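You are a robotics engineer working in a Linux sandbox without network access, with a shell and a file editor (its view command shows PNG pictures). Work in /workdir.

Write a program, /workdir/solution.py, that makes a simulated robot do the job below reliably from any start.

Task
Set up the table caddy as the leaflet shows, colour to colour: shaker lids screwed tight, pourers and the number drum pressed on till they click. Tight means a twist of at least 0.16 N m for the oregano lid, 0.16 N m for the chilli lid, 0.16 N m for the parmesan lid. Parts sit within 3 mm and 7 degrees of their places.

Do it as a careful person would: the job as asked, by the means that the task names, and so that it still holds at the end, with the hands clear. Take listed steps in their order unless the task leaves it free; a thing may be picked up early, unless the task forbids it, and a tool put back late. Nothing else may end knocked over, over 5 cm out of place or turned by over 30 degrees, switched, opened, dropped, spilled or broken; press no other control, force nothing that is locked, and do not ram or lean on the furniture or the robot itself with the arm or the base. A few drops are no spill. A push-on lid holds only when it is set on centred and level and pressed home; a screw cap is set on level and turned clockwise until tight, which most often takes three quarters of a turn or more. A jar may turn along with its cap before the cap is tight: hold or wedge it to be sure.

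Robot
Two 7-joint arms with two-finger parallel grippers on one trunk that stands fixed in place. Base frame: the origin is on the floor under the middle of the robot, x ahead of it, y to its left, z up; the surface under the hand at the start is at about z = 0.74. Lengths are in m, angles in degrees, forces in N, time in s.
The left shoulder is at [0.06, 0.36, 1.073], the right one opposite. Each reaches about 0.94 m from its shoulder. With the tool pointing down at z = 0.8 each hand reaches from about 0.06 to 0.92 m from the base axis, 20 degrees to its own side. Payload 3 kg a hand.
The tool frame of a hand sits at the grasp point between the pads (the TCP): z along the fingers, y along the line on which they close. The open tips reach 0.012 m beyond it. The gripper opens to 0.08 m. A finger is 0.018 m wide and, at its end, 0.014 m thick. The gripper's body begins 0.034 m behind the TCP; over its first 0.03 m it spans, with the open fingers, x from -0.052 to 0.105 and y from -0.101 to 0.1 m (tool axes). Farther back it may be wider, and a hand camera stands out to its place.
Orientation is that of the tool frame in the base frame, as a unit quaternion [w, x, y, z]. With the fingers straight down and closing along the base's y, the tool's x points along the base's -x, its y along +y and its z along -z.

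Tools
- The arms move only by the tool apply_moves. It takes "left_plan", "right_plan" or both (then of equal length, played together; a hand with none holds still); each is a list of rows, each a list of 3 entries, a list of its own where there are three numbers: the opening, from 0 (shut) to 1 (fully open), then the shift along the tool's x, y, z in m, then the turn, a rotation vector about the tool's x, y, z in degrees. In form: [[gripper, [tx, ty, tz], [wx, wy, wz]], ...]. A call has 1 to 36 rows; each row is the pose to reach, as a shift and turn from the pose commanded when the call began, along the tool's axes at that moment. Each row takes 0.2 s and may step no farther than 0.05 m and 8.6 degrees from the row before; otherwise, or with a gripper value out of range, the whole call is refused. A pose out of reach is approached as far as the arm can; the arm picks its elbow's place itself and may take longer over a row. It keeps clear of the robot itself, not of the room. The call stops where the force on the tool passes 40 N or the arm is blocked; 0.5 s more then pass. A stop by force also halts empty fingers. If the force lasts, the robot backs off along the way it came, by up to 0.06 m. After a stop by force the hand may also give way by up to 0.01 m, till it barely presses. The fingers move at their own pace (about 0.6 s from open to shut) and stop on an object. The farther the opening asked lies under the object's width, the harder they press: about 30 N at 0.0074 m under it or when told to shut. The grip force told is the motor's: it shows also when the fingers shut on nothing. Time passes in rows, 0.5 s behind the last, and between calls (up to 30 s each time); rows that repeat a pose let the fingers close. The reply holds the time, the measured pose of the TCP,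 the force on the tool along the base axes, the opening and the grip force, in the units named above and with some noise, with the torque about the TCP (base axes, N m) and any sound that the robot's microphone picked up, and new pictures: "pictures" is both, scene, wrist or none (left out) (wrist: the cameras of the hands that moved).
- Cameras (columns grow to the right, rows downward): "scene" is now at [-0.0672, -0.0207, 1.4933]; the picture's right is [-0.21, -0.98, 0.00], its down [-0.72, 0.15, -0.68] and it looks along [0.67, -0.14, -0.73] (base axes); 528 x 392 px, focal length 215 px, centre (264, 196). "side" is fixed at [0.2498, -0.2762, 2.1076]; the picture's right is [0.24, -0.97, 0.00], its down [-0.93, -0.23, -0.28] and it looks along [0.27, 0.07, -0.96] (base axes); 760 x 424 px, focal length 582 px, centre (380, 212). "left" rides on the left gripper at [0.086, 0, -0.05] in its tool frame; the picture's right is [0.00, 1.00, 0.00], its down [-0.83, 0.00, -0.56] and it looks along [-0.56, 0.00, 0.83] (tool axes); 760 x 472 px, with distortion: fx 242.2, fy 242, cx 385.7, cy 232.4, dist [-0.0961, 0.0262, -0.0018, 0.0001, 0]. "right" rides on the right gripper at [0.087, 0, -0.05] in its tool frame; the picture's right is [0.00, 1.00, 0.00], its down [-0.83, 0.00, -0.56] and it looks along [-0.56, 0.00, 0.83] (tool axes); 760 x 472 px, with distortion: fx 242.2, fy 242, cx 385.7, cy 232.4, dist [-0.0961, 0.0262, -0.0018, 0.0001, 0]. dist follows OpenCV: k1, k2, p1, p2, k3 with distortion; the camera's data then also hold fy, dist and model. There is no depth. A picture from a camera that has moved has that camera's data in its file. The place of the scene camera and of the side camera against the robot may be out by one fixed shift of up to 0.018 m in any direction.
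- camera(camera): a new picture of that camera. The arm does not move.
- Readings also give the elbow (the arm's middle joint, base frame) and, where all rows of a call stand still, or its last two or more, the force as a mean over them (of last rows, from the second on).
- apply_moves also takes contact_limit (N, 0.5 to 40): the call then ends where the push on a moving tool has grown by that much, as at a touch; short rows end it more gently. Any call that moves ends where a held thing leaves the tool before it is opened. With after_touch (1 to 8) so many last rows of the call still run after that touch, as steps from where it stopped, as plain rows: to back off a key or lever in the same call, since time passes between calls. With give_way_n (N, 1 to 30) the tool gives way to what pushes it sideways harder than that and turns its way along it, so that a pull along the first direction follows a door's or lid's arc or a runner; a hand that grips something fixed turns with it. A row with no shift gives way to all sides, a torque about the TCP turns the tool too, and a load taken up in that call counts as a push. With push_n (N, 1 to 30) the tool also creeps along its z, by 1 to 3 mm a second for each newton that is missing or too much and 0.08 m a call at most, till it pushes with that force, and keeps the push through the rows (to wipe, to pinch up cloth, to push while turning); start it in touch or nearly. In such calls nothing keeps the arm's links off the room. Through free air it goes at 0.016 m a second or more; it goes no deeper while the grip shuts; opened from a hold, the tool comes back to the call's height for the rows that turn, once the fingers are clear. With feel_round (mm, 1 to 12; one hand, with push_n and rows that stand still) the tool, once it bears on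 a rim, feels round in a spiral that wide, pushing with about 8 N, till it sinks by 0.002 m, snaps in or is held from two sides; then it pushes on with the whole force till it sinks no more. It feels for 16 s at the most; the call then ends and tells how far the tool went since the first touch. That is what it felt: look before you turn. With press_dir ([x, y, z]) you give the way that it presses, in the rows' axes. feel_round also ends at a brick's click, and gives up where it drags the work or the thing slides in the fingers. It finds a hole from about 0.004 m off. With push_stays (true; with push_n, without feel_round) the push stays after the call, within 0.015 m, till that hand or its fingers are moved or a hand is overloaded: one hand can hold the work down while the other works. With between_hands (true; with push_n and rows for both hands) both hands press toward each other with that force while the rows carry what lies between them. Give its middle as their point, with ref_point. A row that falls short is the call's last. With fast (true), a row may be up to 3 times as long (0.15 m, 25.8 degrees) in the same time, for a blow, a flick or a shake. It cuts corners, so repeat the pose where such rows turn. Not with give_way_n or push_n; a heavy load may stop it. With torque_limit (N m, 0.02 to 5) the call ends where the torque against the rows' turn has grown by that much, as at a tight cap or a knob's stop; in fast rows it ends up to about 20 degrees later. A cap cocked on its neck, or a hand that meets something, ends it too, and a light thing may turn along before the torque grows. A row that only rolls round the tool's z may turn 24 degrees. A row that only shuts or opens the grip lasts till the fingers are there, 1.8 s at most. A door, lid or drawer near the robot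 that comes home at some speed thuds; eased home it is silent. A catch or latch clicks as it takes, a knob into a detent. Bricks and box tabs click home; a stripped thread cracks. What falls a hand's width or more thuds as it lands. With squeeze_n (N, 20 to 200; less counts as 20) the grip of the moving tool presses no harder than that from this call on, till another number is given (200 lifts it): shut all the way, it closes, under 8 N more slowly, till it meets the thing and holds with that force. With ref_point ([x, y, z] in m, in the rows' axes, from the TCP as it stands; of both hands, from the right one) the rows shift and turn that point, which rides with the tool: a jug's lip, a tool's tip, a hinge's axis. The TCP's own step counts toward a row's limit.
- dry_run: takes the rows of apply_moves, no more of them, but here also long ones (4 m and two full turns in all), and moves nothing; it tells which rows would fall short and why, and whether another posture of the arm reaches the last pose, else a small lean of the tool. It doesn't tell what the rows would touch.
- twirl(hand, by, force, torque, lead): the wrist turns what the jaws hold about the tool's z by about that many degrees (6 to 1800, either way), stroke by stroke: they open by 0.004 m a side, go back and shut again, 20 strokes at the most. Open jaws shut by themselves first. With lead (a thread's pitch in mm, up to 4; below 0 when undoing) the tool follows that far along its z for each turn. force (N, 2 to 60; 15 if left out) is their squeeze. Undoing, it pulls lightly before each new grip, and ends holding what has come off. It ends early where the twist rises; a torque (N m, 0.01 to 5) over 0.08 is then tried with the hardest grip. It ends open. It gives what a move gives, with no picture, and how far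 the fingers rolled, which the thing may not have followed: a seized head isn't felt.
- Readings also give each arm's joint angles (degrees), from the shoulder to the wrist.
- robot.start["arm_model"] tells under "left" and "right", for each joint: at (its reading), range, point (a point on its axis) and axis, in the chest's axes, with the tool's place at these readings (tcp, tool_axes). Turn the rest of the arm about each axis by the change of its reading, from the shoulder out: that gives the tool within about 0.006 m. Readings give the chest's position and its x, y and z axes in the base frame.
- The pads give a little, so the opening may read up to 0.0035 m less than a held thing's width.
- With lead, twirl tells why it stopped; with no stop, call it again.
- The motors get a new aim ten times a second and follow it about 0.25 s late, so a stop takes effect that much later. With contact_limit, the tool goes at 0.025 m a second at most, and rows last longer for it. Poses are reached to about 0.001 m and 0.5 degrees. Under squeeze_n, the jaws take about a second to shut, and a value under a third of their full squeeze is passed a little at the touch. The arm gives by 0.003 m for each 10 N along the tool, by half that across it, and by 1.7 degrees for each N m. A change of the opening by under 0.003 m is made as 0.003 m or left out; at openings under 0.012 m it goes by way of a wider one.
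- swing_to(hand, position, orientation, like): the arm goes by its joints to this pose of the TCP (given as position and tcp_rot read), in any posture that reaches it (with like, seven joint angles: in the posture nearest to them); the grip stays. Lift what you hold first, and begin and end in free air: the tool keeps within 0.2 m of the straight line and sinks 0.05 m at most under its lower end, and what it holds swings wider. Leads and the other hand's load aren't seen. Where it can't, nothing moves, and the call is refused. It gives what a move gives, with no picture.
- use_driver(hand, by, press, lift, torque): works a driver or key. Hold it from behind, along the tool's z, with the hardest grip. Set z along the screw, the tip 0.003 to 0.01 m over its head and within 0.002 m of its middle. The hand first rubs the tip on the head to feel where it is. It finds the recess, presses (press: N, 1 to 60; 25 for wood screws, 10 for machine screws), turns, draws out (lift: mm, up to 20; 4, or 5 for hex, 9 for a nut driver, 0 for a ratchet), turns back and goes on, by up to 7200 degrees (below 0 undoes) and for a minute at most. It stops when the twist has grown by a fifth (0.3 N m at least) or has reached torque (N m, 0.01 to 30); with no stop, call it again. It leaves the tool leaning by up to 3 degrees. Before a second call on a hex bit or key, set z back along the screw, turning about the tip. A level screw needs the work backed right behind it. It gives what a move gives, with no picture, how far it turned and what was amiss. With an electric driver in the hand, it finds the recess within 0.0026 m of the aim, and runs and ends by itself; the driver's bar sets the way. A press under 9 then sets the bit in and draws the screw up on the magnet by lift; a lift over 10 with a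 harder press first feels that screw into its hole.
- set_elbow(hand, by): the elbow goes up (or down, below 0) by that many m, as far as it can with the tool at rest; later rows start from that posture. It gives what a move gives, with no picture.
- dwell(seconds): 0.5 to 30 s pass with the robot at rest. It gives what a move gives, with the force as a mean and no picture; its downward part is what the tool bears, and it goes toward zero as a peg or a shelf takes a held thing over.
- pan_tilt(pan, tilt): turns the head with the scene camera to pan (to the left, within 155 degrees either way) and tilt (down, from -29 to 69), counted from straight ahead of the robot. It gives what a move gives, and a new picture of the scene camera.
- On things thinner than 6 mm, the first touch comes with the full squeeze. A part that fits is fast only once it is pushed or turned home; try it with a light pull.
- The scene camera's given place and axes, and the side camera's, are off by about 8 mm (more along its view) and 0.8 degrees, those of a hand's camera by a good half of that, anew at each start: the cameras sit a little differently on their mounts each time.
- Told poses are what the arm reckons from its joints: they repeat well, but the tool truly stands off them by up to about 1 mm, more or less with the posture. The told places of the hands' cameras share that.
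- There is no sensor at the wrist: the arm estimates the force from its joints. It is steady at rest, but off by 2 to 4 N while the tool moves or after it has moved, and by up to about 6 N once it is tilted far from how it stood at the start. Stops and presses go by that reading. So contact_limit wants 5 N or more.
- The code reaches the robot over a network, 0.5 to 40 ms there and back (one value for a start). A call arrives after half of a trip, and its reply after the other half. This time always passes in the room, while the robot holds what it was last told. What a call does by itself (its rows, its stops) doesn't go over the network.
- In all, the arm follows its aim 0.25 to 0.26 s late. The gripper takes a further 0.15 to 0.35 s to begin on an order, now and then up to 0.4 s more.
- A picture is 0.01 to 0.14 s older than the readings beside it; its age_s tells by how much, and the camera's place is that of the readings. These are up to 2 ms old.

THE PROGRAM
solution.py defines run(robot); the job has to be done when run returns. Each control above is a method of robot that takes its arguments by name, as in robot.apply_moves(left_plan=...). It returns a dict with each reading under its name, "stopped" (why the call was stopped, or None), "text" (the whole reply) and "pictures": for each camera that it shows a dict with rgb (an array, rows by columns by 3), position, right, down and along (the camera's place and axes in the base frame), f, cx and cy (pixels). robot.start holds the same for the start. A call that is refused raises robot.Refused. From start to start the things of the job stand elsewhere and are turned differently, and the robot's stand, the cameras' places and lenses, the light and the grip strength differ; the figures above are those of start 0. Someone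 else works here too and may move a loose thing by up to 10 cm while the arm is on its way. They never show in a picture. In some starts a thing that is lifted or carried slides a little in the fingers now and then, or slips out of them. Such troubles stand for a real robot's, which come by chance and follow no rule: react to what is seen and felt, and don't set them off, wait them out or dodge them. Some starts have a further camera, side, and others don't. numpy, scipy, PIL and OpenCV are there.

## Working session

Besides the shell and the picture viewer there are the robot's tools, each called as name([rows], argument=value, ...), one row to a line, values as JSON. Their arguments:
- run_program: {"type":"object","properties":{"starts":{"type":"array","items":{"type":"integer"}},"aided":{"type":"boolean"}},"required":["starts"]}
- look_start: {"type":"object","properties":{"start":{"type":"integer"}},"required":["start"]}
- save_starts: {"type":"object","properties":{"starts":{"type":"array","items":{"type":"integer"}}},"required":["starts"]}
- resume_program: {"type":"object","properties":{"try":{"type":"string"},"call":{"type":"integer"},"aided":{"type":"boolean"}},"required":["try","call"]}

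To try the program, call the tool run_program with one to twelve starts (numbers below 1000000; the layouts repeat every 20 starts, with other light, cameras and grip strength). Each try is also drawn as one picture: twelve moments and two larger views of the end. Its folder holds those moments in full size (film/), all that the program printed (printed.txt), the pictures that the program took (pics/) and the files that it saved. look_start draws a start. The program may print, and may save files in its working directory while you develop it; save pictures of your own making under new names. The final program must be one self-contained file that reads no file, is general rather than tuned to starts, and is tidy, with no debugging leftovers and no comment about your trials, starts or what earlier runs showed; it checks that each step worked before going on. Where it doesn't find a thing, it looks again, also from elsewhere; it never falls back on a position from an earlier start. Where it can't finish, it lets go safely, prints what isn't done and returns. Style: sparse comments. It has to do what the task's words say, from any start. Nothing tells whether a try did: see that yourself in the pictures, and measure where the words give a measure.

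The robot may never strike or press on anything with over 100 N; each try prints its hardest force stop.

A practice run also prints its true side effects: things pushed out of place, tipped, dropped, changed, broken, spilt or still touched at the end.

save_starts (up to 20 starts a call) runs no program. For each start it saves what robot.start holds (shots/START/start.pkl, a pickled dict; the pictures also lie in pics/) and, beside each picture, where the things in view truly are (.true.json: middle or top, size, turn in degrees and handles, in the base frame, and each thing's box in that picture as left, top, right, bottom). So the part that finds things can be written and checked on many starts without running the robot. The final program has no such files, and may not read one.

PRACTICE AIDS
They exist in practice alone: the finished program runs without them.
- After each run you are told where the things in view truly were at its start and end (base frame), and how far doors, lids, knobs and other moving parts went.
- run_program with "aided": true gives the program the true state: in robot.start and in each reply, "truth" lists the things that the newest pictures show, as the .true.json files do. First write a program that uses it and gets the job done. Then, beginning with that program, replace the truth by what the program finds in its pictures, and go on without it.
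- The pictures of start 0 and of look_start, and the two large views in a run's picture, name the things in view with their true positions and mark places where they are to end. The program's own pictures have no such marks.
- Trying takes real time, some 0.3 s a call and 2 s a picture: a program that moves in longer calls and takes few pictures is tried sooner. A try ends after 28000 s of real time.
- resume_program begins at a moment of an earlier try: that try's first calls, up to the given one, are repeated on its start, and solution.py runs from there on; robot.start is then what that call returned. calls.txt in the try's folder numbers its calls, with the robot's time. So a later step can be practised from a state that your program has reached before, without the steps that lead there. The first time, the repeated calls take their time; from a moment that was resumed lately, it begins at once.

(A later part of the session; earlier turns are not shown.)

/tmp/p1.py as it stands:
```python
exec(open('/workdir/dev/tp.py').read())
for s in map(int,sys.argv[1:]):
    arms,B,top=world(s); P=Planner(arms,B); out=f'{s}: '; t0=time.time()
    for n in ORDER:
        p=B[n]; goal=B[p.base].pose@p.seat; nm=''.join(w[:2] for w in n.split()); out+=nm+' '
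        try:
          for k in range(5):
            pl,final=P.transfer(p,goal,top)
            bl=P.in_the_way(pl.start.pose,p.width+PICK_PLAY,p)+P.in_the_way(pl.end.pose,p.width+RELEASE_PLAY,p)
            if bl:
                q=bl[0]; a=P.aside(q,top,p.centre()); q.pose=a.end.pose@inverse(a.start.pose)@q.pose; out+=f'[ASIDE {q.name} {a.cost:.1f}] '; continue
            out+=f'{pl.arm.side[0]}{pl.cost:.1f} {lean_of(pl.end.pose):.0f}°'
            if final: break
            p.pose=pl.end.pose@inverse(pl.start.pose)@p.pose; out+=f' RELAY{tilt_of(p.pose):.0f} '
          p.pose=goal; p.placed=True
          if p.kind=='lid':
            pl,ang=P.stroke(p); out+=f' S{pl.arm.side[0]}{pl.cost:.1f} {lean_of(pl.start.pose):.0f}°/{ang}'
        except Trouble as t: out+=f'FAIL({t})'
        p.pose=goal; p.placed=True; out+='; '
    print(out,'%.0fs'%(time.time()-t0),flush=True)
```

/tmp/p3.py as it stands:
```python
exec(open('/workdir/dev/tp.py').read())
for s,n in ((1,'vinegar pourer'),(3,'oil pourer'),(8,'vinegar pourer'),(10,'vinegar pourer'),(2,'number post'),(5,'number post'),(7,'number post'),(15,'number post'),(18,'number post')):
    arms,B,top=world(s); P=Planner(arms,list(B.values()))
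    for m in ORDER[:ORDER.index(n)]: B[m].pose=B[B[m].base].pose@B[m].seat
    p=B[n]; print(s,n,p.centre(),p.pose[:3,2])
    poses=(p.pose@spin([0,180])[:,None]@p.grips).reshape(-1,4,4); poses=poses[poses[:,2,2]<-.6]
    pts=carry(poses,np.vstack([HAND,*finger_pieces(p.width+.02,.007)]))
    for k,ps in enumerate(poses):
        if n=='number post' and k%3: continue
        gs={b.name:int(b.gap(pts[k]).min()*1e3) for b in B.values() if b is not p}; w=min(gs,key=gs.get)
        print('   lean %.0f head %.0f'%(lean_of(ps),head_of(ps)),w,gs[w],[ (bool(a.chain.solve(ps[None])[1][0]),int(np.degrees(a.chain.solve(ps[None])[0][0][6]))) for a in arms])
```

```bash
cd /workdir && cat src/p1.py
```

```text
"""Sets up the table caddy in the leaflet's order, guided by the wrist cameras."""
from collections import namedtuple
from itertools import cycle, product

import cv2
import numpy as np
from scipy.ndimage import gaussian_filter, gaussian_filter1d, maximum_filter
from scipy.spatial.transform import Rotation

cv2.setNumThreads(1)
RANDOM = np.random.default_rng(0)

TABLE = 0.74
DECK, WELL_FLOOR = 0.026, 0.008
RIM, RIM_WIDTH = (0, 0.0782, 0.025), 0.0116  # where the caddy can be pinched, behind the napkin slot
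WELLS = {  # x, y in the caddy's frame, then the half sides of a slot or the radius of a round well
    "oil cruet": (-0.098, 0.048, 0, 0, 0.02465),
    "vinegar cruet": (0.098, 0.048, 0, 0, 0.02465),
    "napkin bundle": (0, 0.056, 0.05144, 0.01644, 0),
    "number post": (0, 0.006, 0.0103, 0.0103, 0),
    "oregano shaker": (-0.098, -0.048, 0, 0, 0.02267),
    "chilli shaker": (-0.033, -0.048, 0, 0, 0.02267),
    "parmesan shaker": (0.033, -0.048, 0, 0, 0.02267),
    "toothpick dispenser": (0.098, -0.048, 0, 0, 0.01668),
}
LIQUIDS, SPICES = ("oil", "vinegar"), ("oregano", "chilli", "parmesan")
SIDE_LEANS = (45, 55, 65, 75, 90, 110, -65, -75, -90, -110, -130)
ORDER = ["oil cruet", "vinegar cruet", "oil pourer", "vinegar pourer", "napkin bundle", "number post", "number drum",
         "chilli shaker", "parmesan shaker", "oregano shaker", "chilli lid", "parmesan lid", "oregano lid",
         "toothpick dispenser"]
COLOURS = {"oil": "yellow", "vinegar": "purple", "oregano": "green", "chilli": "red", "parmesan": "blue"}
FILLINGS = {"oregano": "olive", "chilli": "rust", "parmesan": "cream"}


# ---------------------------------------------------------------- geometry

def frame(position=(0, 0, 0), rotation=(0, 0, 0)):
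    """Poses (4 x 4) from positions and rotation vectors in degrees."""
    position, rotation = np.broadcast_arrays(np.asarray(position, float), np.asarray(rotation, float))
    pose = np.zeros(position.shape[:-1] + (4, 4))
    turns = Rotation.from_rotvec(rotation.reshape(-1, 3).copy(), degrees=True)
    pose[..., :3, :3] = turns.as_matrix().reshape(position.shape + (3,))
    pose[..., :3, 3] = position
    pose[..., 3, 3] = 1
    return pose


def frame_along(position, axes):
    return frame(position, Rotation.from_matrix(np.transpose(axes)).as_rotvec(degrees=True))


def up(height):
    return frame(np.multiply.outer(height, (0, 0, 1)))


def spin(degrees):
    return frame(rotation=np.multiply.outer(degrees, (0, 0, 1)))


def pitch(degrees):
    return frame(rotation=np.multiply.outer(degrees, (0, 1, 0)))


def tool(heading, lean):
    """Fingers down, then tipped forward by lean (the camera sinks) and turned to heading."""
    return spin(heading) @ pitch(180 - np.asarray(lean))


inverse = np.linalg.inv


def carry(pose, points):
    return points @ np.swapaxes(pose[..., :3, :3], -1, -2) + pose[..., None, :3, 3]


def steps_of(pose):
    """The shift and the rotation vector in degrees of one pose."""
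    return np.r_[pose[:3, 3], Rotation.from_matrix(pose[:3, :3]).as_rotvec(degrees=True)]


def unit(vectors):
    return vectors / (np.linalg.norm(vectors, axis=-1, keepdims=True) + 1e-12)


def tilt_of(pose):
    return np.degrees(np.arccos(np.clip(pose[..., 2, 2], -1, 1)))


def ramp(value, low, high):
    return np.clip((value - low) / (high - low), 0, 1)


def contour(a, b, r, spacing):
    """Points and outward normals round a circle of radius r or a rectangle of half sides a, b."""
    if r:
        angles = np.linspace(0, 2 * np.pi, max(8, round(2 * np.pi * r / spacing)), endpoint=False)
        normals = np.stack([np.cos(angles), np.sin(angles), 0 * angles], 1)
        return r * normals, normals
    points, normals = [], []
    for normal, offset, half in (((1, 0), a, b), ((0, 1), b, a), ((-1, 0), a, b), ((0, -1), b, a)):
        count = max(2, round(2 * half / spacing))
        for along in (np.arange(count) + 0.5 - count / 2) * 2 * half / count:
            points.append((normal[0] * offset - normal[1] * along, normal[1] * offset + normal[0] * along, 0))
            normals.append((*normal, 0))
    return np.array(points), np.array(normals, float)


def box_points(low, high, spacing):
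    axes = [np.linspace(a, b, 2 + int((b - a) / spacing)) for a, b in zip(low, high)]
    grid = np.stack(np.meshgrid(*axes), -1).reshape(-1, 3)
    return grid[(np.isclose(grid, low) | np.isclose(grid, high)).any(1)]


class Solid(namedtuple("Solid", "low high r a b side ends", defaults=(0, 0, 0, None, None))):
    """A cylinder (r) or a box (half sides a, b) on a body's z axis, with the tints of its faces."""

    def gap(self, points, overhang=False):
        """Distances from the solid; with overhang, the room under it counts as taken."""
        x, y = abs(points[..., 0]) - self.a, abs(points[..., 1]) - self.b
        flat = np.hypot(np.maximum(x, 0), np.maximum(y, 0)) + np.minimum(np.maximum(x, y), 0) - self.r
        tall = np.maximum(self.low - overhang - points[..., 2], points[..., 2] - self.high)
        return np.hypot(np.maximum(flat, 0), np.maximum(tall, 0)) + np.minimum(np.maximum(flat, tall), 0)

    def corners(self):
        if self.r:
            rim = contour(0, 0, self.r, self.r / 2)[0]
        else:
            rim = np.array([(x, y, 0) for x in (-self.a, self.a) for y in (-self.b, self.b)])
        return np.vstack([rim + (0, 0, self.low), rim + (0, 0, self.high)])

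    def skin(self):
        rim = contour(self.a, self.b, self.r, 0.013)[0]
        heights = np.linspace(self.low, self.high, 2 + int((self.high - self.low) / 0.013))
        return np.vstack([rim + (0, 0, z) for z in heights])

    def marks(self, spacing):
        """Sample points of the tinted faces as (tint, points, normals)."""
        rim, normals = contour(self.a, self.b, self.r, spacing)
        if self.side:
            count = max(2, round((self.high - self.low) / spacing))
            for z in self.low + (np.arange(count) + 0.5) * (self.high - self.low) / count:
                yield self.side, rim + (0, 0, z), normals
        if self.ends:
            face = np.vstack([0.85 * rim, 0.45 * rim[::2]])
            for z, way in ((self.low, -1), (self.high, 1)):
                yield self.ends, face + (0, 0, z), np.tile((0, 0, way), (len(face), 1))

    def outline(self, eye):
        """Borders of the tinted region as seen from eye, as (points, tangents, outward directions)."""
        rim, normals = contour(self.a, self.b, self.r, 0.002)
        tangents = np.cross((0, 0, 1), normals)
        facing = (unit(eye - rim - (0, 0, self.high)) * normals).sum(1)
        for z, way in ((self.low, -1), (self.high, 1)):
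            if self.ends and (eye[2] - z) * way > 0:
                shown = facing < 0
                yield rim[shown] + (0, 0, z), tangents[shown], normals[shown]
            elif self.side:
                shown = facing > 0.05
                yield rim[shown] + (0, 0, z), tangents[shown], np.tile((0, 0, way), (shown.sum(), 1))
        if not self.side:
            return
        if self.r:
            half = np.arccos(min(1, self.r / np.hypot(*eye[:2])))
            angles = np.arctan2(eye[1], eye[0]) + np.array([-half, half] if half else [])
            flanks = [(self.r * n, n) for n in np.stack([np.cos(angles), np.sin(angles), 0 * angles], 1)]
        else:
            flanks = []
            for x, y in ((1, 1), (1, -1), (-1, 1), (-1, -1)):
                sees_x, sees_y = eye[0] * x > self.a, eye[1] * y > self.b
                if sees_x != sees_y:
                    flanks.append((np.array([x * self.a, y * self.b, 0]), (0, y, 0) if sees_x else (x, 0, 0)))
        heights = np.arange(self.low + 0.001, self.high, 0.002)[:, None] * (0, 0, 1)
        for foot, normal in flanks:
            yield foot + heights, np.tile((0, 0, 1), (len(heights), 1)), np.tile(normal, (len(heights), 1))


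class Body:
    """A thing on the table. Its frame sits in the middle of its base, with z along its axis.

    turns: how many turns about that axis look alike (0: all). tilts: the tilts of the axis that it can rest at.
    """

    def __init__(self, name, solids, turns=0, tilts=(0,)):
        self.name, self.kind = name, name.split()[-1]
        self.solids, self.turns, self.tilts = solids, turns, tilts
        self.pose, self.placed, self.base = None, False, None
        self.corners = np.vstack([solid.corners() for solid in solids])
        self.height = self.corners[:, 2].max()
        self.radius = np.hypot(*self.corners[:, :2].T).max()
        self.key = max(solids, key=lambda solid: (solid.side not in (None, "filled", "white"), solid.side == "white"))
        self.heart = np.array([[0, 0, (self.key.low + self.key.high) / 2]])

    @property
    def loose(self):
        return self.base is not None and not self.placed

    def stance(self, tilt):
        """The pose at rest on the table, centred on the origin, with the axis tilted toward x."""
        rest = pitch(tilt) @ spin(90 * (tilt > 0 and self.key.a > self.key.b)) @ frame(-self.heart[0])
        return up(TABLE - carry(rest, self.corners)[:, 2].min()) @ rest

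    def tipped(self, tilt):
        """The pose that it would rest in at another tilt, on the same spot."""
        heading = np.degrees(np.arctan2(self.pose[1, 2], self.pose[0, 2]))
        return frame(carry(self.pose, self.heart)[0] * (1, 1, 0), (0, 0, heading)) @ self.stance(tilt)

    def centre(self):
        return carry(self.pose, up(self.height / 2)[:3, 3])[0]

    def gap(self, points):
        local = carry(inverse(self.pose).astype(points.dtype), points)
        return np.min([solid.gap(local, bool(self.pose[2, 2] > 0.9)) for solid in self.solids], 0)

    def marks(self):
        spacing = max(0.007, self.radius / 8, self.height / 12)
        return [mark for solid in self.solids for mark in solid.marks(spacing)]

    def surround(self, pose):
        """Marks of the bare table just round the body."""
        corners = carry(pose, self.corners)
        angles = np.radians(np.arange(0, 360, 15))
        ways = np.stack([np.cos(angles), np.sin(angles)], 1)
        ring = cv2.convexHull((corners[:, None, :2] + 0.007 * ways).reshape(-1, 2).astype(np.float32))[:, 0]
        ring = np.vstack([ring, ring[:1]])
        run = np.r_[0, np.linalg.norm(np.diff(ring, axis=0), axis=1).cumsum()]
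        stops = np.linspace(0, run[-1], 32, endpoint=False)
        points = np.stack([np.interp(stops, run, ring[:, 0]), np.interp(stops, run, ring[:, 1]), 0 * stops + TABLE], 1)
        outward = unit(np.cross(np.roll(points, -1, 0) - np.roll(points, 1, 0), (0, 0, 1)))
        normals = unit(outward * min(0.04, corners[:, 2].max() - TABLE) + (0, 0, 0.007))
        return "table", carry(inverse(pose), points), normals @ pose[:3, :3]

    def outline(self, eye):
        for solid in self.solids:
            if solid.side == self.key.side or solid.ends:
                for piece in solid.outline(eye):
                    yield (solid.side or solid.ends, *piece)


class Caddy(Body):
    def __init__(self, parts):
        super().__init__("table caddy", [Solid(0, DECK, a=0.135, b=0.084, side="wood")], turns=1)
        self.parts = parts

    @property
    def empty(self):
        return [name for name in WELLS if not self.parts[name].placed]

    def marks(self):
        grid = np.stack(np.meshgrid(np.linspace(-0.129, 0.129, 13), np.linspace(-0.079, 0.079, 9), [DECK]), -1)
        grid = grid.reshape(-1, 3)
        marks = []
        for name, (x, y, a, b, r) in WELLS.items():
            grid = grid[Solid(0, 1, r, a, b).gap(grid - (x, y, 0)) > 0.002]
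            colour = COLOURS.get(name.split()[0])
            if colour and len(self.empty) == len(WELLS):
                marks.append((colour, contour(0, 0, 0.009, 1)[0] + (x, y, WELL_FLOOR)))
        return [(tint, points, np.tile((0, 0, 1), (len(points), 1))) for tint, points in [("wood", grid)] + marks]

    def outline(self, eye):
        rim, normals = contour(self.key.a, self.key.b, 0, 0.004)
        far = ((eye - rim) * normals).sum(1) < 0
        yield "wood", rim[far] + (0, 0, DECK), np.cross((0, 0, 1), normals[far]), normals[far]
        for name in self.empty:
            x, y, a, b, r = WELLS[name]
            rim, normals = contour(a, b, r, 0.003)
            yield "light", rim + (x, y, DECK), np.cross((0, 0, 1), normals), -normals


class Leaflet(Body):
    """The tent card, with its printed face toward -y."""

    def __init__(self):
        slabs = [Solid(z, z + 0.0265, a=0.21, b=0.0965 * (1 - z / 0.265), side="white")
                 for z in np.arange(10) * 0.0265]
        super().__init__("leaflet", slabs, turns=1)

    def marks(self):
        x, part = np.meshgrid(np.linspace(-0.203, 0.203, 15), (0.02, 0.1, 0.25, 0.45, 0.7, 0.97))
        points = np.stack([x, -0.0965 * (1 - part), 0.265 * part], -1).reshape(-1, 3)
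        return [("white", points, np.tile((0, -0.94, 0.34), (len(points), 1)))]


def finger_pieces(opening, spacing):
    """Points on the convex pieces of both fingers."""
    pieces = []
    for low, high in ((-0.008, 0.012), (-0.021, -0.008), (-0.034, -0.021)):
        x, part, z = box_points((-0.009, 0, low), (0.009, 0.016, high), spacing).T
        inner, outer = (np.interp(z, (-0.021, -0.008, 0.012), ys) for ys in ((0.005, 0, 0), (0.026, 0.017, 0.014)))
        y = opening / 2 + inner + (outer - inner) * part / 0.016
        pieces += [np.stack([x, y, z], 1), np.stack([x, -y, z], 1)]
    return pieces


def tip_depth(lean):
    """How far the fingertips of a leaning hand reach below the TCP."""
    return 0.012 * np.cos(np.radians(lean)) + 0.009 * abs(np.sin(np.radians(lean)))


PALM = [box_points(low, high, spacing) for low, high, spacing in (
    ((-0.019, -0.102, -0.05), (0.019, 0.1, -0.034), 0.01), ((-0.024, -0.103, -0.105), (0.024, 0.1, -0.05), 0.013))]
HAND = np.vstack(PALM + [
    box_points((-0.052, -0.017, -0.085), (-0.028, 0.017, -0.048), 0.01),
    carry(frame((0.087, 0, -0.05), (0, -34, 0)), box_points((-0.0125,) * 3, (0.0125,) * 3, 0.009)),
    np.linspace((0.02, 0, -0.08), (0.08, 0, -0.052), 10),
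    box_points((-0.045, -0.045, -0.16), (0.045, 0.085, -0.115), 0.02)])


Grip = namedtuple("Grip", "pose width cost")


class Part(Body):
    """A body that goes onto a base: seat is its place there, and entry how far it sinks to get there.

    width: how wide it is where it was last gripped. faint: it is there, though close pictures show it poorly.
    progress: how far a lid had turned, and how far it had sunk, after each stroke.
    """

    def __init__(self, name, solids, width, base=None, seat=0, entry=DECK - WELL_FLOOR, **traits):
        super().__init__(name, solids, **traits)
        self.width, self.base, self.entry = width, base or "table caddy", entry
        self.relayed = self.tight = self.faint = self.dropped = False
        self.progress = None
        self.seat = up(seat) if base else frame((*WELLS[name][:2], WELL_FLOOR))
        self.skin = np.vstack([solid.skin() for solid in solids])
        self.grips = []

    def allow(self, heights, leans, offsets=(0,), best=10, cost=0, width=None):
        """Adds the ways to hold it that keep the palm and the camera off it and the fingertips off the table."""
        width = width or self.width
        for height, lean, offset in product(heights, leans, offsets):
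            if abs(lean) < 45:
                height = max(height, tip_depth(lean) + 0.002)
            else:
                offset -= np.sign(lean) * max(0, tip_depth(90 - abs(lean)) + 0.002 - width / 2)
            pose = frame((offset, 0, height)) @ tool(0, lean)
            if min(solid.gap(carry(pose, HAND)).min() for solid in self.solids) > 0.003:
                self.grips.append(Grip(pose, width, cost + abs(lean - best) / 30 + 10 * abs(offset)))
        return self

    def allow_fallen(self, *heights):
        """Adds grips from the side, for when it has fallen over."""
        return self.allow(heights, SIDE_LEANS, best=60, cost=8, width=2 * self.key.r)


def make_parts():
    """The parts in the order in which they are looked for, the most distinct ones first."""
    parts = [Part("napkin bundle", [
        Solid(0, 0.036, a=0.05, b=0.015, side="white"), Solid(0.036, 0.06, a=0.05, b=0.015, side="blue"),
        Solid(0.06, 0.085, a=0.05, b=0.015, side="white", ends="white")], 0.03, turns=2)
        .allow([0.075], range(-40, 21, 10), np.arange(-4, 5) * 0.008, best=0)]
    for fill in SPICES:
        colour = COLOURS[fill]
        parts.append(Part(fill + " lid", [Solid(0, 0.016, 0.0225, side=colour, ends=colour)], 0.045,
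                          fill + " shaker", 0.069, 0.007).allow([0], (-40, -30, -20, -10, 0, 10, 18, 25)))
    for fill in LIQUIDS:
        parts.append(Part(fill + " cruet", [
            Solid(0.005, 0.0365, 0.024, side="filled"), Solid(0.0365, 0.064, 0.0243, side=COLOURS[fill]),
            Solid(0.064, 0.085, 0.024, side="filled"), Solid(0, 0.095, 0.024),
            Solid(0.095, 0.108, 0.019), Solid(0.108, 0.13, 0.011)], 0.022)
            .allow([0.123], range(-20, 31, 10), best=15).allow_fallen(0.05, 0.065))
    for fill in SPICES:
        parts.append(Part(fill + " shaker", [
            Solid(0.005, 0.031, 0.022, side="filled"), Solid(0.031, 0.047, 0.0223, side=COLOURS[fill]),
            Solid(0.047, 0.058, 0.022, side="filled"), Solid(0.057, 0.057, 0.0194, ends=FILLINGS[fill]),
            Solid(0, 0.064, 0.022), Solid(0.064, 0.076, 0.019)], 0.044)
            .allow((0.062, 0.068), range(-40, 41, 10)).allow_fallen(0.04, 0.054))
    for fill in LIQUIDS:
        parts.append(Part(fill + " pourer", [
            Solid(0, 0.019, 0.015, side=COLOURS[fill], ends=COLOURS[fill]),
            Solid(0.024, 0.052, 0.001, side="filled"), Solid(0.019, 0.052, 0.0023)], 0.03,
            fill + " cruet", 0.117, 0.013, tilts=(90, 111)).allow([0.011], SIDE_LEANS, best=45))
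    parts.append(Part("number post", [
        Solid(0, 0.13, a=0.01, b=0.01, side="wood", ends="wood"), Solid(0.13, 0.142, 0.004, side="yellow")], 0.02,
        turns=4, tilts=(90,)).allow([0.118], range(-20, 31, 10))
        .allow((0.015, 0.04, 0.065, 0.085, 0.1, 0.118), SIDE_LEANS, best=45))
    parts.append(Part("number drum", [Solid(0, 0.04, 0.021, side="white", ends="white")], 0.042,
                      "number post", 0.13, 0.012).allow([0.026], range(-30, 31, 10)).allow_fallen(0.026))
    parts.append(Part("toothpick dispenser", [
        Solid(0, 0.05, 0.016, side="white"), Solid(0.05, 0.064, 0.013, side="filled"),
        Solid(0.05, 0.072, 0.016)], 0.032)
        .allow([0.054], range(-40, 41, 10)).allow_fallen(0.036, 0.054))
    return {part.name: part for part in parts}
```

```bash
cd /workdir && cat src/p3.py
```

```text
# ---------------------------------------------------------------- arms

HOME = np.radians([20, -10, 0, 125, 0, 65, 20])
FULL_OPENING = 0.08
GIVE = 0.00048  # how far the arm yields to each newton of a push
Station = namedtuple("Station", "pose joints")


class Trouble(Exception):
    """A step didn't work."""


def angle_about(axes, start, end):
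    across = (np.cross(start, end) * axes).sum(-1)
    return np.arctan2(across, (start * end).sum(-1) - (start * axes).sum(-1) * (end * axes).sum(-1))


def line(start, end, step=0.045, turn=8):
    """Rows that lead straight from one pose to another."""
    change = steps_of(inverse(start) @ end)
    count = int(max(1, np.ceil(max(np.linalg.norm(change[:3]) / step, np.linalg.norm(change[3:]) / turn))))
    rows = np.arange(1, count + 1)[:, None] / count * change
    return list(start @ frame(rows[:, :3], rows[:, 3:]))


class Chain:
    """The kinematics of one arm, for many postures at once; joint angles are in radians."""

    def __init__(self, start, side):
        model, chest = start["arm_model"][side], np.array(start["chest position"])
        self.zero, self.limits = np.radians(model["at"]), np.radians(model["range"])
        self.limits[3, 0] = np.radians(30)  # the elbow is straight here
        self.points, self.axes = model["point"] + chest, unit(np.array(model["axis"]))
        self.cross = np.array([np.cross(np.eye(3), axis) for axis in self.axes])
        self.tcp = frame_along(model["tcp"] + chest, model["tool_axes"])

    def forward(self, joints):
        """The poses of the TCP, and a point on each joint's axis with its direction."""
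        pose = np.tile(np.eye(4), (len(joints), 1, 1))
        points, axes = [], []
        angles = (joints - self.zero).T[..., None, None]
        for point, axis, cross, angle in zip(self.points, self.axes, self.cross, angles):
            points.append(pose[:, :3, :3] @ point + pose[:, :3, 3])
            axes.append(pose[:, :3, :3] @ axis)
            turn = np.eye(3) + np.sin(angle) * cross + (1 - np.cos(angle)) * (cross @ cross)
            pose[:, :3, :3] = pose[:, :3, :3] @ turn
            pose[:, :3, 3] = points[-1] - pose[:, :3, :3] @ point
        return pose @ self.tcp, np.stack(points, 1), np.stack(axes, 1)

    def links(self, joints):
        """Centres of balls that cover the arm from the shoulder to the flange."""
        pose, points, _ = self.forward(joints)
        stops = [points[:, 1], points[:, 3], points[:, 5], points[:, 6], pose[:, :3, 3] - 0.18 * pose[:, :3, 2]]
        return np.concatenate([np.linspace(a, b, count + 1, axis=1)[:, 1:]
                               for a, b, count in zip(stops, stops[1:], (4, 7, 2, 1))], 1)

    def guess(self, poses):
        joints = np.tile(HOME, (len(poses), 1))
        now, points, axes = self.forward(joints)
        wrist = poses[:, :3, 3] - 0.2 * poses[:, :3, 2]
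        joints[:, 0] += angle_about(axes[:, 0], now[:, :3, 3] - points[:, 0], wrist - points[:, 0])
        now, _, axes = self.forward(joints)
        middle = self.limits[6].mean()
        roll = joints[:, 6] + angle_about(axes[:, 6], now[:, :3, 1], poses[:, :3, 1])
        joints[:, 6] = middle + (roll - middle + np.pi) % (2 * np.pi) - np.pi
        return joints

    def solve(self, poses, joints=None, rounds=20):
        """The postures nearest to the given ones that reach the poses, and whether they do."""
        low, high = self.limits[:, 0] + 0.05, self.limits[:, 1] - 0.05
        joints = np.clip(self.guess(poses) if joints is None else joints, low, high)
        for _ in range(rounds):
            now, points, axes = self.forward(joints)
            twist = np.cross(now[:, :3, :3], poses[:, :3, :3], axis=1).sum(2)
            error = np.hstack([poses[:, :3, 3] - now[:, :3, 3], 0.15 * twist])
            if abs(error).max(initial=0) < 1e-4:
                break
            slopes = np.concatenate([np.cross(axes, now[:, None, :3, 3] - points), 0.3 * axes], 2)
            for _ in range(2):
                normal = np.swapaxes(slopes, 1, 2) @ slopes + 2e-4 * np.eye(6)
                change = (slopes @ np.linalg.solve(normal, error[..., None]))[..., 0]
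                slopes = slopes * ~((joints <= low) & (change < 0) | (joints >= high) & (change > 0))[..., None]
            joints = np.clip(joints + change / np.maximum(1, abs(change).max(1, keepdims=True) / 0.4), low, high)
        return joints, (abs(error).max(1) < 5e-4) & ((now[:, :3, :3] * poses[:, :3, :3]).sum((1, 2)) > 2)

    def margins(self, joints):
        """How many degrees each joint is from its nearer limit."""
        return np.degrees(np.minimum(joints - self.limits[:, 0], self.limits[:, 1] - joints))

    def strain(self, joints):
        return 2 * (ramp(self.margins(joints), 30, 0) ** 2).sum(-1)


class Arm:
    """One arm, with the pose it was last sent to (aim) and the part it holds (load, at grasp in the tool frame)."""

    def __init__(self, robot, side):
        self.robot, self.side = robot, side
        self.sign = 1 if side == "left" else -1
        self.chain = Chain(robot.start, side)
        self.note(robot.start)
        self.aim, self.opening = self.pose, FULL_OPENING
        self.camera = Camera(robot.start["pictures"][side], self.pose)
        self.load = self.grasp = self.seen = self.origin = None
        rest = frame((0.3, 0.48 * self.sign, 1.12)) @ tool(0, 0)
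        self.rest = Station(rest, self.chain.solve(rest[None])[0][0])

    @property
    def station(self):
        return Station(self.pose, self.joints)

    def note(self, reply):
        w, x, y, z = reply[self.side + "_tcp_rot"]
        self.pose = frame(reply[self.side + "_position"], Rotation.from_quat([x, y, z, w]).as_rotvec(degrees=True))
        self.joints = np.radians(reply[self.side + "_joint angles"])
        self.width = reply[self.side + "_gripper_width"]
        self.force = np.array(reply.get(self.side + "_mean force", reply[self.side + "_contact_force"]))
        self.text, self.stopped = reply.get("text", ""), reply.get("stopped")
        self.clicked = any("heard" in row and ("snap" in row or "click" in row) for row in self.text.splitlines())

    def follow(self, poses, opening=None, **options):
        """Plays the poses as rows. Tells whether it got through them."""
        self.opening = self.opening if opening is None else min(opening, FULL_OPENING)
        for first in range(0, len(poses), 36):
            batch = poses[first:first + 36]
            steps = [steps_of(inverse(self.aim) @ pose).round(6).tolist() for pose in batch]
            rows = [[self.opening / FULL_OPENING, step[:3], step[3:]] for step in steps]
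            self.note(self.robot.apply_moves(**{self.side + "_plan": rows}, **options))
            if self.stopped or "out of reach" in self.text:
                self.aim = self.pose
                return False
            self.aim = batch[-1]
        return True

    def move(self, pose, opening=None, step=0.045, hold=1, **options):
        """Moves straight to a pose in free air."""
        if not self.follow(line(self.aim, pose, step) + [pose] * hold, opening, **options):
            raise Trouble(f"the {self.side} arm was held up: {self.stopped}")
        slack = steps_of(inverse(pose) @ self.pose)
        if hold and (np.linalg.norm(slack[:3]) > 0.0012 or np.linalg.norm(slack[3:]) > 0.4):
            self.aim = self.pose

    def rise(self, height, **options):
        self.move(up(height + max(0, self.pose[2, 3] - self.aim[2, 3])) @ self.aim, **options)

    def push(self, poses, force):
        """Plays the poses while pushing down, which leaves the aim under the hand."""
        if self.follow(poses, push_n=force, press_dir=(-self.aim[2, :3]).tolist()):
            self.aim = up(self.pose[2, 3] - GIVE * self.force[2] - self.aim[2, 3]) @ self.aim

    def rub(self, start, end, force):
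        """Presses the fingertips on at start, takes them to end and lifts them off. Gives the pose they got to."""
        above, near, end = up(0.012) @ start, up(0.003) @ start, up(0.003) @ end
        if not self.follow(line(self.aim, above, turn=24) + [above, above, near], fast=True):
            raise Trouble(f"the {self.side} hand can't get back to the start of its stroke")
        self.push([self.aim] * 6 + line(self.aim, end, 0.002) + [end], force)
        reached = self.pose
        self.follow(line(self.aim, reached, 0.004))  # slackens the arm, so that it can't spring sideways
        self.rise(0.014)
        return reached

    def set_fingers(self, opening):
        self.follow([self.aim], opening)

    def holds_load(self):
        return self.load is not None and self.width > 0.004

    def swing(self, station, splits=3):
        """Goes by the joints to a station; a swing that is refused is tried in halves."""
        x, y, z, w = Rotation.from_matrix(station.pose[:3, :3]).as_quat()
        try:
            self.note(self.robot.swing_to(hand=self.side, position=station.pose[:3, 3].tolist(),
                                          orientation=[w, x, y, z], like=np.degrees(station.joints).tolist()))
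        except self.robot.Refused as refusal:
            if not splits:
                raise Trouble(f"the {self.side} arm can't go there: {refusal}") from None
            joints = (self.joints + station.joints) / 2
            self.swing(Station(self.chain.forward(joints[None])[0][0], joints), splits - 1)
            self.swing(station, splits - 1)
            return
        self.aim = self.pose if self.stopped else station.pose
        if self.stopped:
            raise Trouble(f"the {self.side} arm was held up: {self.stopped}")

    def look(self):
        picture = self.robot.camera(camera=self.side)["pictures"][self.side]
        return View(self.camera, picture, self.pose[:3, 3], self.width)


# ---------------------------------------------------------------- planning

Plan = namedtuple("Plan", "cost arm start end width", defaults=[None])
PICK_PLAY, RELEASE_PLAY, TIP_OPENING = 0.014, 0.005, 0.029
IN_THE_WAY, RELAY_COST = 25, 4
MEETING = (0.46, 0, 1.04)  # where a part passes from hand to hand
FLOORS = (0.17, 0.2, 0.24, 0.14, 0.29, 0.11, 0.08, 0.05)  # heights to pass over the table at, the safest first


def hand_points(opening):
    return np.vstack([HAND, *finger_pieces(opening, 0.007)]).astype(np.float32)


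def blocked_by(body):
    """The cost of a pose that this body is in the way of: only a loose part can be moved aside."""
    return IN_THE_WAY if body and body.loose else np.inf


def least_cost(holds):
    return min(costs.min() for costs, _, _ in holds.values())


class Planner:
    """Chooses grips, postures and routes that keep clear of the known bodies."""

    def __init__(self, arms, bodies):
        self.arms, self.bodies = arms, bodies
        self.mishaps = []

    def note_mishap(self):
        """Makes later plans shy of the hands' present poses."""
        self.mishaps += [(arm, arm.pose) for arm in self.arms]

    def gaps(self, points, skip=(), far=0.03):
        """For each body that comes within far of them, its distance to each set of points."""
        points = points.astype(np.float32)
        low, high = points.min((0, 1)) - far, points.max((0, 1)) + far
        gaps = {}
        for body in self.bodies.values():
            if body.pose is not None and body not in skip:
                corners = carry(body.pose, body.corners)
                least, most = corners.min(0), corners.max(0)
                if (least < high).all() and (most > low).all():
                    near = points[..., 2] < most[2] + far
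                    for k in (0, 1):
                        near &= abs(points[..., k] - (least[k] + most[k]) / 2) < (most[k] - least[k]) / 2 + far
                    gap = np.full(near.shape, far, np.float32)
                    gap[near] = body.gap(points[near])
                    gaps[body] = gap.min(1)
        return gaps

    def least_gap(self, points, skip=(), far=0.03):
        return np.min([np.full(len(points), far), *self.gaps(points, skip, far).values()], 0)

    def crowding(self, poses, opening, part):
        """A cost that grows as the hand nears things other than the part; endless where it hits a fixed one."""
        points = carry(poses.astype(np.float32), hand_points(opening))
        hand, fingers = points[:, :len(HAND)], points[:, len(HAND):]
        base = self.bodies.get(part.base) if part and part.base != "table caddy" else None
        gaps, finger_gaps = self.gaps(hand, [part]), self.gaps(fingers, [part, base])
        headroom = hand[..., 2].min(1) - TABLE
        grounded = (headroom < 0.003) | (fingers[..., 2].min(1) < TABLE)
        costs = np.where(grounded, np.inf, 4 * ramp(headroom, 0.012, 0) ** 3)
        for body in {**gaps, **finger_gaps}:
            gap = np.minimum(gaps.get(body, 1), 1.5 * finger_gaps.get(body, 1) + 0.002)
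            costs += np.where(gap > 0.002 + 0.002 * body.loose, 5 * ramp(gap, 0.02, 0) ** 3, blocked_by(body))
        return costs

    def in_the_way(self, arm, station, opening, part):
        """The loose parts that the hand or the arm would hit at a station."""
        hand = self.gaps(carry(station.pose[None], hand_points(opening)), [part])
        links = self.arm_gaps(arm, station.joints[None], part)
        return [body for body, gap in (*hand.items(), *links.items()) if body and body.loose and gap[0] < 0.001]

    def arm_gaps(self, arm, joints, part):
        """The room that the arm's links leave to each thing, and under None to the table and the other arm."""
        links = arm.chain.links(joints)
        other = next(one for one in self.arms if one is not arm)
        theirs = np.vstack([other.chain.links(other.rest.joints[None])[0], carry(other.rest.pose, HAND[::25])])
        apart = np.linalg.norm(links[:, :, None] - theirs, axis=-1).min((1, 2)) - 0.17
        gaps = {body: gap - 0.06 for body, gap in self.gaps(links, [part], 0.12).items()}
        gaps[None] = np.min([links[..., 2].min(1) - TABLE - 0.07, 0.72 - abs(links[..., 1]).max(1), apart], 0)
        return gaps

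    def postures(self, arm, poses, costs, part=None):
        """Adds the cost of reaching each pose from above to its cost, and gives the postures."""
        costs, joints = costs.copy(), np.zeros((len(poses), 7))
        for unlucky, pose in self.mishaps:
            if unlucky is arm:
                costs += 5 * ramp(np.linalg.norm((poses - pose) * (1, 1, 1, 6), axis=(1, 2)), 0.9, 0.3)
        wrists = poses[:, :3, 3] - 0.2 * poses[:, :3, 2]
        open_ = np.isfinite(costs) & (np.linalg.norm(wrists - arm.chain.points[1], axis=1) < 0.83)
        costs[~open_] = np.inf
        if open_.any():
            joints[open_], reached = arm.chain.solve(poses[open_])
            raised, lifted = arm.chain.solve(up(0.1) @ poses[open_], joints[open_], 8)
            both = np.vstack([joints[open_], raised])
            tight = np.max([np.where(gap > 0.001, 3 * ramp(gap, 0.04, 0) ** 2, blocked_by(body))
                            for body, gap in self.arm_gaps(arm, both, part).items()], 0)
            effort = arm.chain.strain(both).reshape(2, -1).max(0) + tight.reshape(2, -1).max(0)
            costs[open_] += np.where(reached & lifted, effort, np.inf)
        return costs, joints

    def holds(self, part, pose, play):
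        """All ways to have a hand on the part at this pose: for each arm, arrays by grip and by turn of the part."""
        turns = spin(np.arange(0, 360, 360 / (part.turns or 36)))
        poses = np.array([pose @ turns @ grip.pose for grip in part.grips])
        flat, widths = poses.reshape(-1, 4, 4), np.repeat([grip.width for grip in part.grips], len(turns))
        level = (abs(flat[:, 2, 1]) < 0.08) & (flat[:, 2, 2] < 0.1)
        costs = np.full(len(flat), np.inf)
        for width in set(widths[level]):
            chosen = level & (widths == width)
            costs[chosen] = self.crowding(flat[chosen], width + play, part)
        result = {}
        for arm in self.arms:
            cost, joints = self.postures(arm, flat, costs, part)
            result[arm] = cost.reshape(poses.shape[:2]), poses, joints.reshape(*poses.shape[:2], 7)
        return result

    def pair(self, part, starts, ends):
        """The plans that take the part from one set of holds to another with one grip, best first."""
        plans = []
        for arm, (k, grip) in product(self.arms, enumerate(part.grips)):
            cost_a, poses_a, joints_a, cost_b, poses_b, joints_b = (item[k] for item in starts[arm] + ends[arm])
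            approach = np.linalg.norm(joints_a - arm.joints, axis=1)
            travel = np.linalg.norm(joints_a[:, None] - joints_b, axis=2) + 0.3 * approach[:, None]
            total = grip.cost + cost_a[:, None] + cost_b + 0.3 * travel
            i, j = np.unravel_index(total.argmin(), total.shape)
            if np.isfinite(total[i, j]):
                start, end = Station(poses_a[i], joints_a[i]), Station(poses_b[j], joints_b[j])
                plans.append(Plan(total[i, j], arm, start, end, grip.width))
        return sorted(plans, key=lambda plan: plan.cost)

    def free_poses(self, part, table, tilt, shun=None):
        """Resting poses at roomy spots of the table, the handiest first."""
        lying = tilt % 180 > 0
        spots = plane(TABLE + 0.008, (0.55, 0), (0.22, 0.5))[::4, ::4].reshape(-1, 3)
        spots = spots[[inside(table, spot) > 0.03 + lying * part.height / 2 for spot in spots]]
        room = self.least_gap(spots[:, None], [part], 0.13) - (part.height * 0.6 if lying else part.radius)
        costs = np.linalg.norm(spots - part.centre(), axis=1) + np.hypot(spots[:, 0] - 0.52, spots[:, 1] / 2) - 6 * room
        costs[room < 0.025] = np.inf
        if shun is not None:
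            costs[np.linalg.norm(spots[:, None, :2] - shun[:, :2], axis=2).min(1) < 0.15] = np.inf
        for _ in range(4):
            spot = spots[costs.argmin()]
            if np.isfinite(costs.min()):
                for heading in np.arange(0, 360, 45) if lying or part.turns else [0]:
                    yield frame(spot * (1, 1, 0), (0, 0, heading)) @ part.stance(tilt)
            costs[np.linalg.norm(spots - spot, axis=1) < 0.15] = np.inf

    def routable(self, part, plans):
        """The first plan along which the part can be reached and carried."""
        for plan in plans[:12]:
            if (self.route(plan.arm, plan.arm.station, plan.start)
                    and self.route(plan.arm, plan.start, plan.end, part, inverse(plan.start.pose) @ part.pose)):
                return plan
        return None

    def transfer(self, part, goal, table):
        """The next move of a part, and whether it ends at the goal or at a spot where it is to be gripped anew."""
        starts, ends = self.holds(part, part.pose, PICK_PLAY), self.holds(part, goal, RELEASE_PLAY)
        direct = self.routable(part, self.pair(part, starts, ends))
        floor = least_cost(starts) + least_cost(ends) + RELAY_COST
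        if np.isfinite(floor) and (not direct or not part.relayed and direct.cost > floor + 2):
            relays = []
            for tilt in {0, round(tilt_of(part.pose))}:
                for pose in self.free_poses(part, table, tilt):
                    middles = self.holds(part, pose, PICK_PLAY)
                    first, second = self.pair(part, starts, middles), self.pair(part, middles, ends)
                    if second:
                        relays += [plan._replace(cost=plan.cost + second[0].cost + RELAY_COST) for plan in first[:2]]
            relay = self.routable(part, sorted(relays, key=lambda plan: plan.cost))
            if relay and (not direct or relay.cost < direct.cost):
                return relay, False
        if not direct:
            raise Trouble("no way to take it to its place")
        return direct, True

    def aside(self, part, table, shun):
        """A move that takes a part away from the points to be shunned."""
        starts = self.holds(part, part.pose, PICK_PLAY)
        plans = [plan for pose in self.free_poses(part, table, round(tilt_of(part.pose)), shun)
                 for plan in self.pair(part, starts, self.holds(part, pose, PICK_PLAY))[:2]]
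        plan = self.routable(part, sorted(plans, key=lambda plan: plan.cost))
        if not plan or plan.cost > IN_THE_WAY:
            raise Trouble(f"the {part.name} is in the way")
        return plan

    def hand_over(self, giver, taker, table):
        """How the part passes end for end to the taker, who sets it down.

        Gives the stations of both hands as they meet, the taker's station at the table and the part's pose there.
        """
        part, held = giver.load, inverse(giver.grasp)
        upright = next(k for k, grip in enumerate(part.grips) if tilt_of(grip.pose) > 179)
        heading = np.degrees(np.arctan2(-held[0, 1], held[1, 1]))
        places = frame(MEETING, (-90 * giver.sign, 0, 0)) @ spin(np.tile(np.arange(0, 360, 15), 2))
        flipped = places @ up(part.height) @ pitch(180) @ spin(np.repeat((90, -90), len(places) // 2))
        poses = places @ spin(-heading) @ held, flipped @ part.grips[upright].pose
        costs, joints = zip(*(self.postures(arm, hands, self.crowding(hands, FULL_OPENING, part), part)
                              for arm, hands in zip((giver, taker), poses)))
        best = sum(costs).argmin()
        for pose in self.free_poses(part, table, 0) if np.isfinite(sum(costs)[best]) else []:
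            cost, hands, postures = (item[upright] for item in self.holds(part, pose, PICK_PLAY)[taker])
            k = (cost + 0.3 * np.linalg.norm(postures - joints[1][best], axis=1)).argmin()
            if cost[k] < IN_THE_WAY:
                return *(Station(a[best], b[best]) for a, b in zip(poses, joints)), Station(hands[k], postures[k]), pose
        raise Trouble("no way to turn it over")

    def stroke(self, lid):
        """The best clockwise stroke with both fingertips on top of the lid, as a plan, and its angle."""
        best, angle = Plan(np.inf, None, None, None), 0
        headings = np.arange(0, -360, -5)
        for lean in (-40, -30, -20, -10, 0, 10, 20, 30, 38):
            poses = up(lid.height + tip_depth(lean)) @ frame(lid.pose[:3, 3]) @ tool(headings, lean)
            crowding = self.crowding(up(-0.004) @ poses, TIP_OPENING, lid)
            for arm in self.arms:
                costs, joints = self.postures(arm, poses, crowding)
                costs[arm.chain.margins(joints)[:, 6] < 12] = np.inf
                jumps = abs(np.roll(joints, -1, 0) - joints).max(1) > 0.35
                for first, count in product(np.flatnonzero(costs < IN_THE_WAY), range(2, 21)):
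                    span = (first + np.arange(count + 1)) % len(headings)
                    cost = costs[span].max() + 80 / count + 0.5 * np.linalg.norm(joints[first] - arm.joints)
                    if cost < best.cost and not jumps[span[:-1]].any():
                        best, angle = Plan(cost, arm, *(Station(poses[k], joints[k]) for k in span[[0, -1]])), 5 * count
        return best, angle

    def rehearse(self, pose):
        """Sets the caddy up in thought at this pose, giving the scene before each step and the part of that step."""
        parts = make_parts()
        bodies = {body.name: body for body in (Caddy(parts), self.bodies["leaflet"], *parts.values())}
        bodies["table caddy"].pose = pose
        for part in map(bodies.get, ORDER):
            yield Planner(self.arms, bodies), part
            part.pose, part.placed = bodies[part.base].pose @ part.seat, True

    def shortest_stroke(self, pose):
        """The angle of the shortest stroke that a lid would allow with the caddy at this pose."""
        return min(trial.stroke(part)[1] for trial, part in list(self.rehearse(pose)) if part.kind == "lid")

    def hemmed_in(self, pose):
        """The loose parts that the filled caddy at this pose would keep the hands from."""
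        hemmed = []
        for trial, double in self.rehearse(pose):
            part = self.bodies[double.name]
            if part.pose is not None and least_cost(trial.holds(double, part.pose, PICK_PLAY)) > 10:
                if np.isfinite(least_cost(self.holds(part, part.pose, PICK_PLAY))):
                    hemmed.append(part)
        return hemmed

    def caddy_move(self):
        """A short pull at the caddy's rim that makes room for turning the lids; None if it would gain little."""
        caddy = self.bodies["table caddy"]
        now = self.shortest_stroke(caddy.pose)
        if now >= 35:
            return None
        grips = frame(RIM) @ tool(*np.array(list(product((0, 180), (-20, 0, 20)))).T)
        plans = []
        for turn in (0, -12, 12, -24, 24):
            goal = frame((-0.044, 0, 0)) @ caddy.pose @ spin(turn)
            gain = min(self.shortest_stroke(goal), 45) - now
            ends = [pose @ grips for pose in (caddy.pose, goal)]
            for arm in self.arms if gain > 5 else []:
                (cost_a, joints_a), (cost_b, joints_b) = (
                    self.postures(arm, poses, self.crowding(poses, RIM_WIDTH + PICK_PLAY, caddy)) for poses in ends)
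                costs = cost_a + cost_b + 2 * abs(joints_a - joints_b).max(1) + abs(turn) / 8 - gain
                plans += [Plan(costs[k], arm, Station(ends[0][k], joints_a[k]), Station(ends[1][k], joints_b[k]))
                          for k in np.flatnonzero(np.isfinite(costs))]
        return min(plans, key=lambda plan: plan.cost, default=None)

    def outline_of(self, arm, load, grasp):
        """Points on the hand and on what it holds, in the tool frame."""
        points = [HAND[::3], *finger_pieces(max(arm.width, load.width if load else 0), 0.012)]
        return np.vstack(points + [carry(grasp, load.skin)] if load else points)

    def passable(self, arm, start, end, load, grasp, slack):
        """Whether the swing from one posture to another keeps clear and keeps the load as upright as it is."""
        joints = np.linspace(start, end, 1 + int(np.ceil(abs(end - start).max() / 0.06)))
        poses = arm.chain.forward(joints)[0]
        path = poses[:, :3, 3]
        if np.linalg.norm(path - np.linspace(path[0], path[-1], len(path)), axis=1).max() > 0.17:
            return False
        if path[:, 2].min() < min(path[0, 2], path[-1, 2]) - 0.04:
            return False
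        if load:
            tilts = tilt_of(poses @ grasp)
            if tilts.max() > max(tilts[0], tilts[-1]) + 15:
                return False
        points = carry(poses, self.outline_of(arm, load, grasp))
        gap = min(self.least_gap(points, [load]).min(), points[..., 2].min() - TABLE)
        return gap > slack and all(room.min() >= min(room[0], 0) for room in self.arm_gaps(arm, joints, load).values())

    def bridge(self, arm, start, end, load, grasp, slack, splits):
        """Stations for the swings from one station to another, or None."""
        if self.passable(arm, start.joints, end.joints, load, grasp, slack):
            return [end]
        if not splits:
            return None
        joints = (start.joints + end.joints)[None] / 2
        pose = arm.chain.forward(joints)[0][0]
        if load and max(tilt_of(start.pose @ grasp), tilt_of(end.pose @ grasp)) < 30:
            axis = (pose @ grasp)[:3, 2]
            pose[:3, :3] = Rotation.align_vectors([(0, 0, 1)], [axis])[0].as_matrix() @ pose[:3, :3]
        pose[:3, 3] = (start.pose[:3, 3] + end.pose[:3, 3]) / 2 + (-0.03, 0, 0.03)
        joints, reached = arm.chain.solve(pose[None], joints)
        middle = Station(pose, joints[0])
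        first = reached[0] and self.bridge(arm, start, middle, load, grasp, slack, splits - 1)
        second = first and self.bridge(arm, middle, end, load, grasp, slack, splits - 1)
        return second and first + second or None

    def route(self, arm, start, end, load=None, grasp=None, above=0.06):
        """A lift straight up from start, then the stations up to one at least so far above end; or None."""
        ends = np.array([start.pose, end.pose])
        lowest = carry(ends, self.outline_of(arm, load, grasp))[..., 2].min(1) - TABLE
        for slack, splits, floor in product((0.02, 0.007), range(3), FLOORS):
            lifts = np.maximum(floor - lowest, (0, above))
            poses = up(lifts) @ ends
            joints, reached = arm.chain.solve(poses, np.array([start.joints, end.joints]))
            if reached.all() and all(self.passable(arm, one, one, load, grasp, slack) for one in joints):
                stations = self.bridge(arm, *map(Station, poses, joints), load, grasp, slack, splits)
                if stations:
                    return lifts[0], stations
        return None

    def detour(self, arm, end, above):
        """A route for an empty hand by way of an easy posture; or None."""
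        spots = (0.5, 0.2 * arm.sign, 1.1), (*arm.pose[:2, 3], 1.05), (0.4, 0, 1.1)
        poses = (frame(spots)[:, None] @ tool(np.arange(0, 360, 45), 0)).reshape(-1, 4, 4)
        joints, reached = arm.chain.solve(poses)
        for k in np.argsort(np.maximum(abs(joints - arm.joints), abs(joints - end.joints)).max(1)):
            via = Station(poses[k], joints[k])
            second = reached[k] and self.route(arm, via, end, above=above)
            first = second and second[0] < 0.003 and self.route(arm, arm.station, via, above=0)
            if first:
                return first[0], first[1] + second[1]
        return None
```

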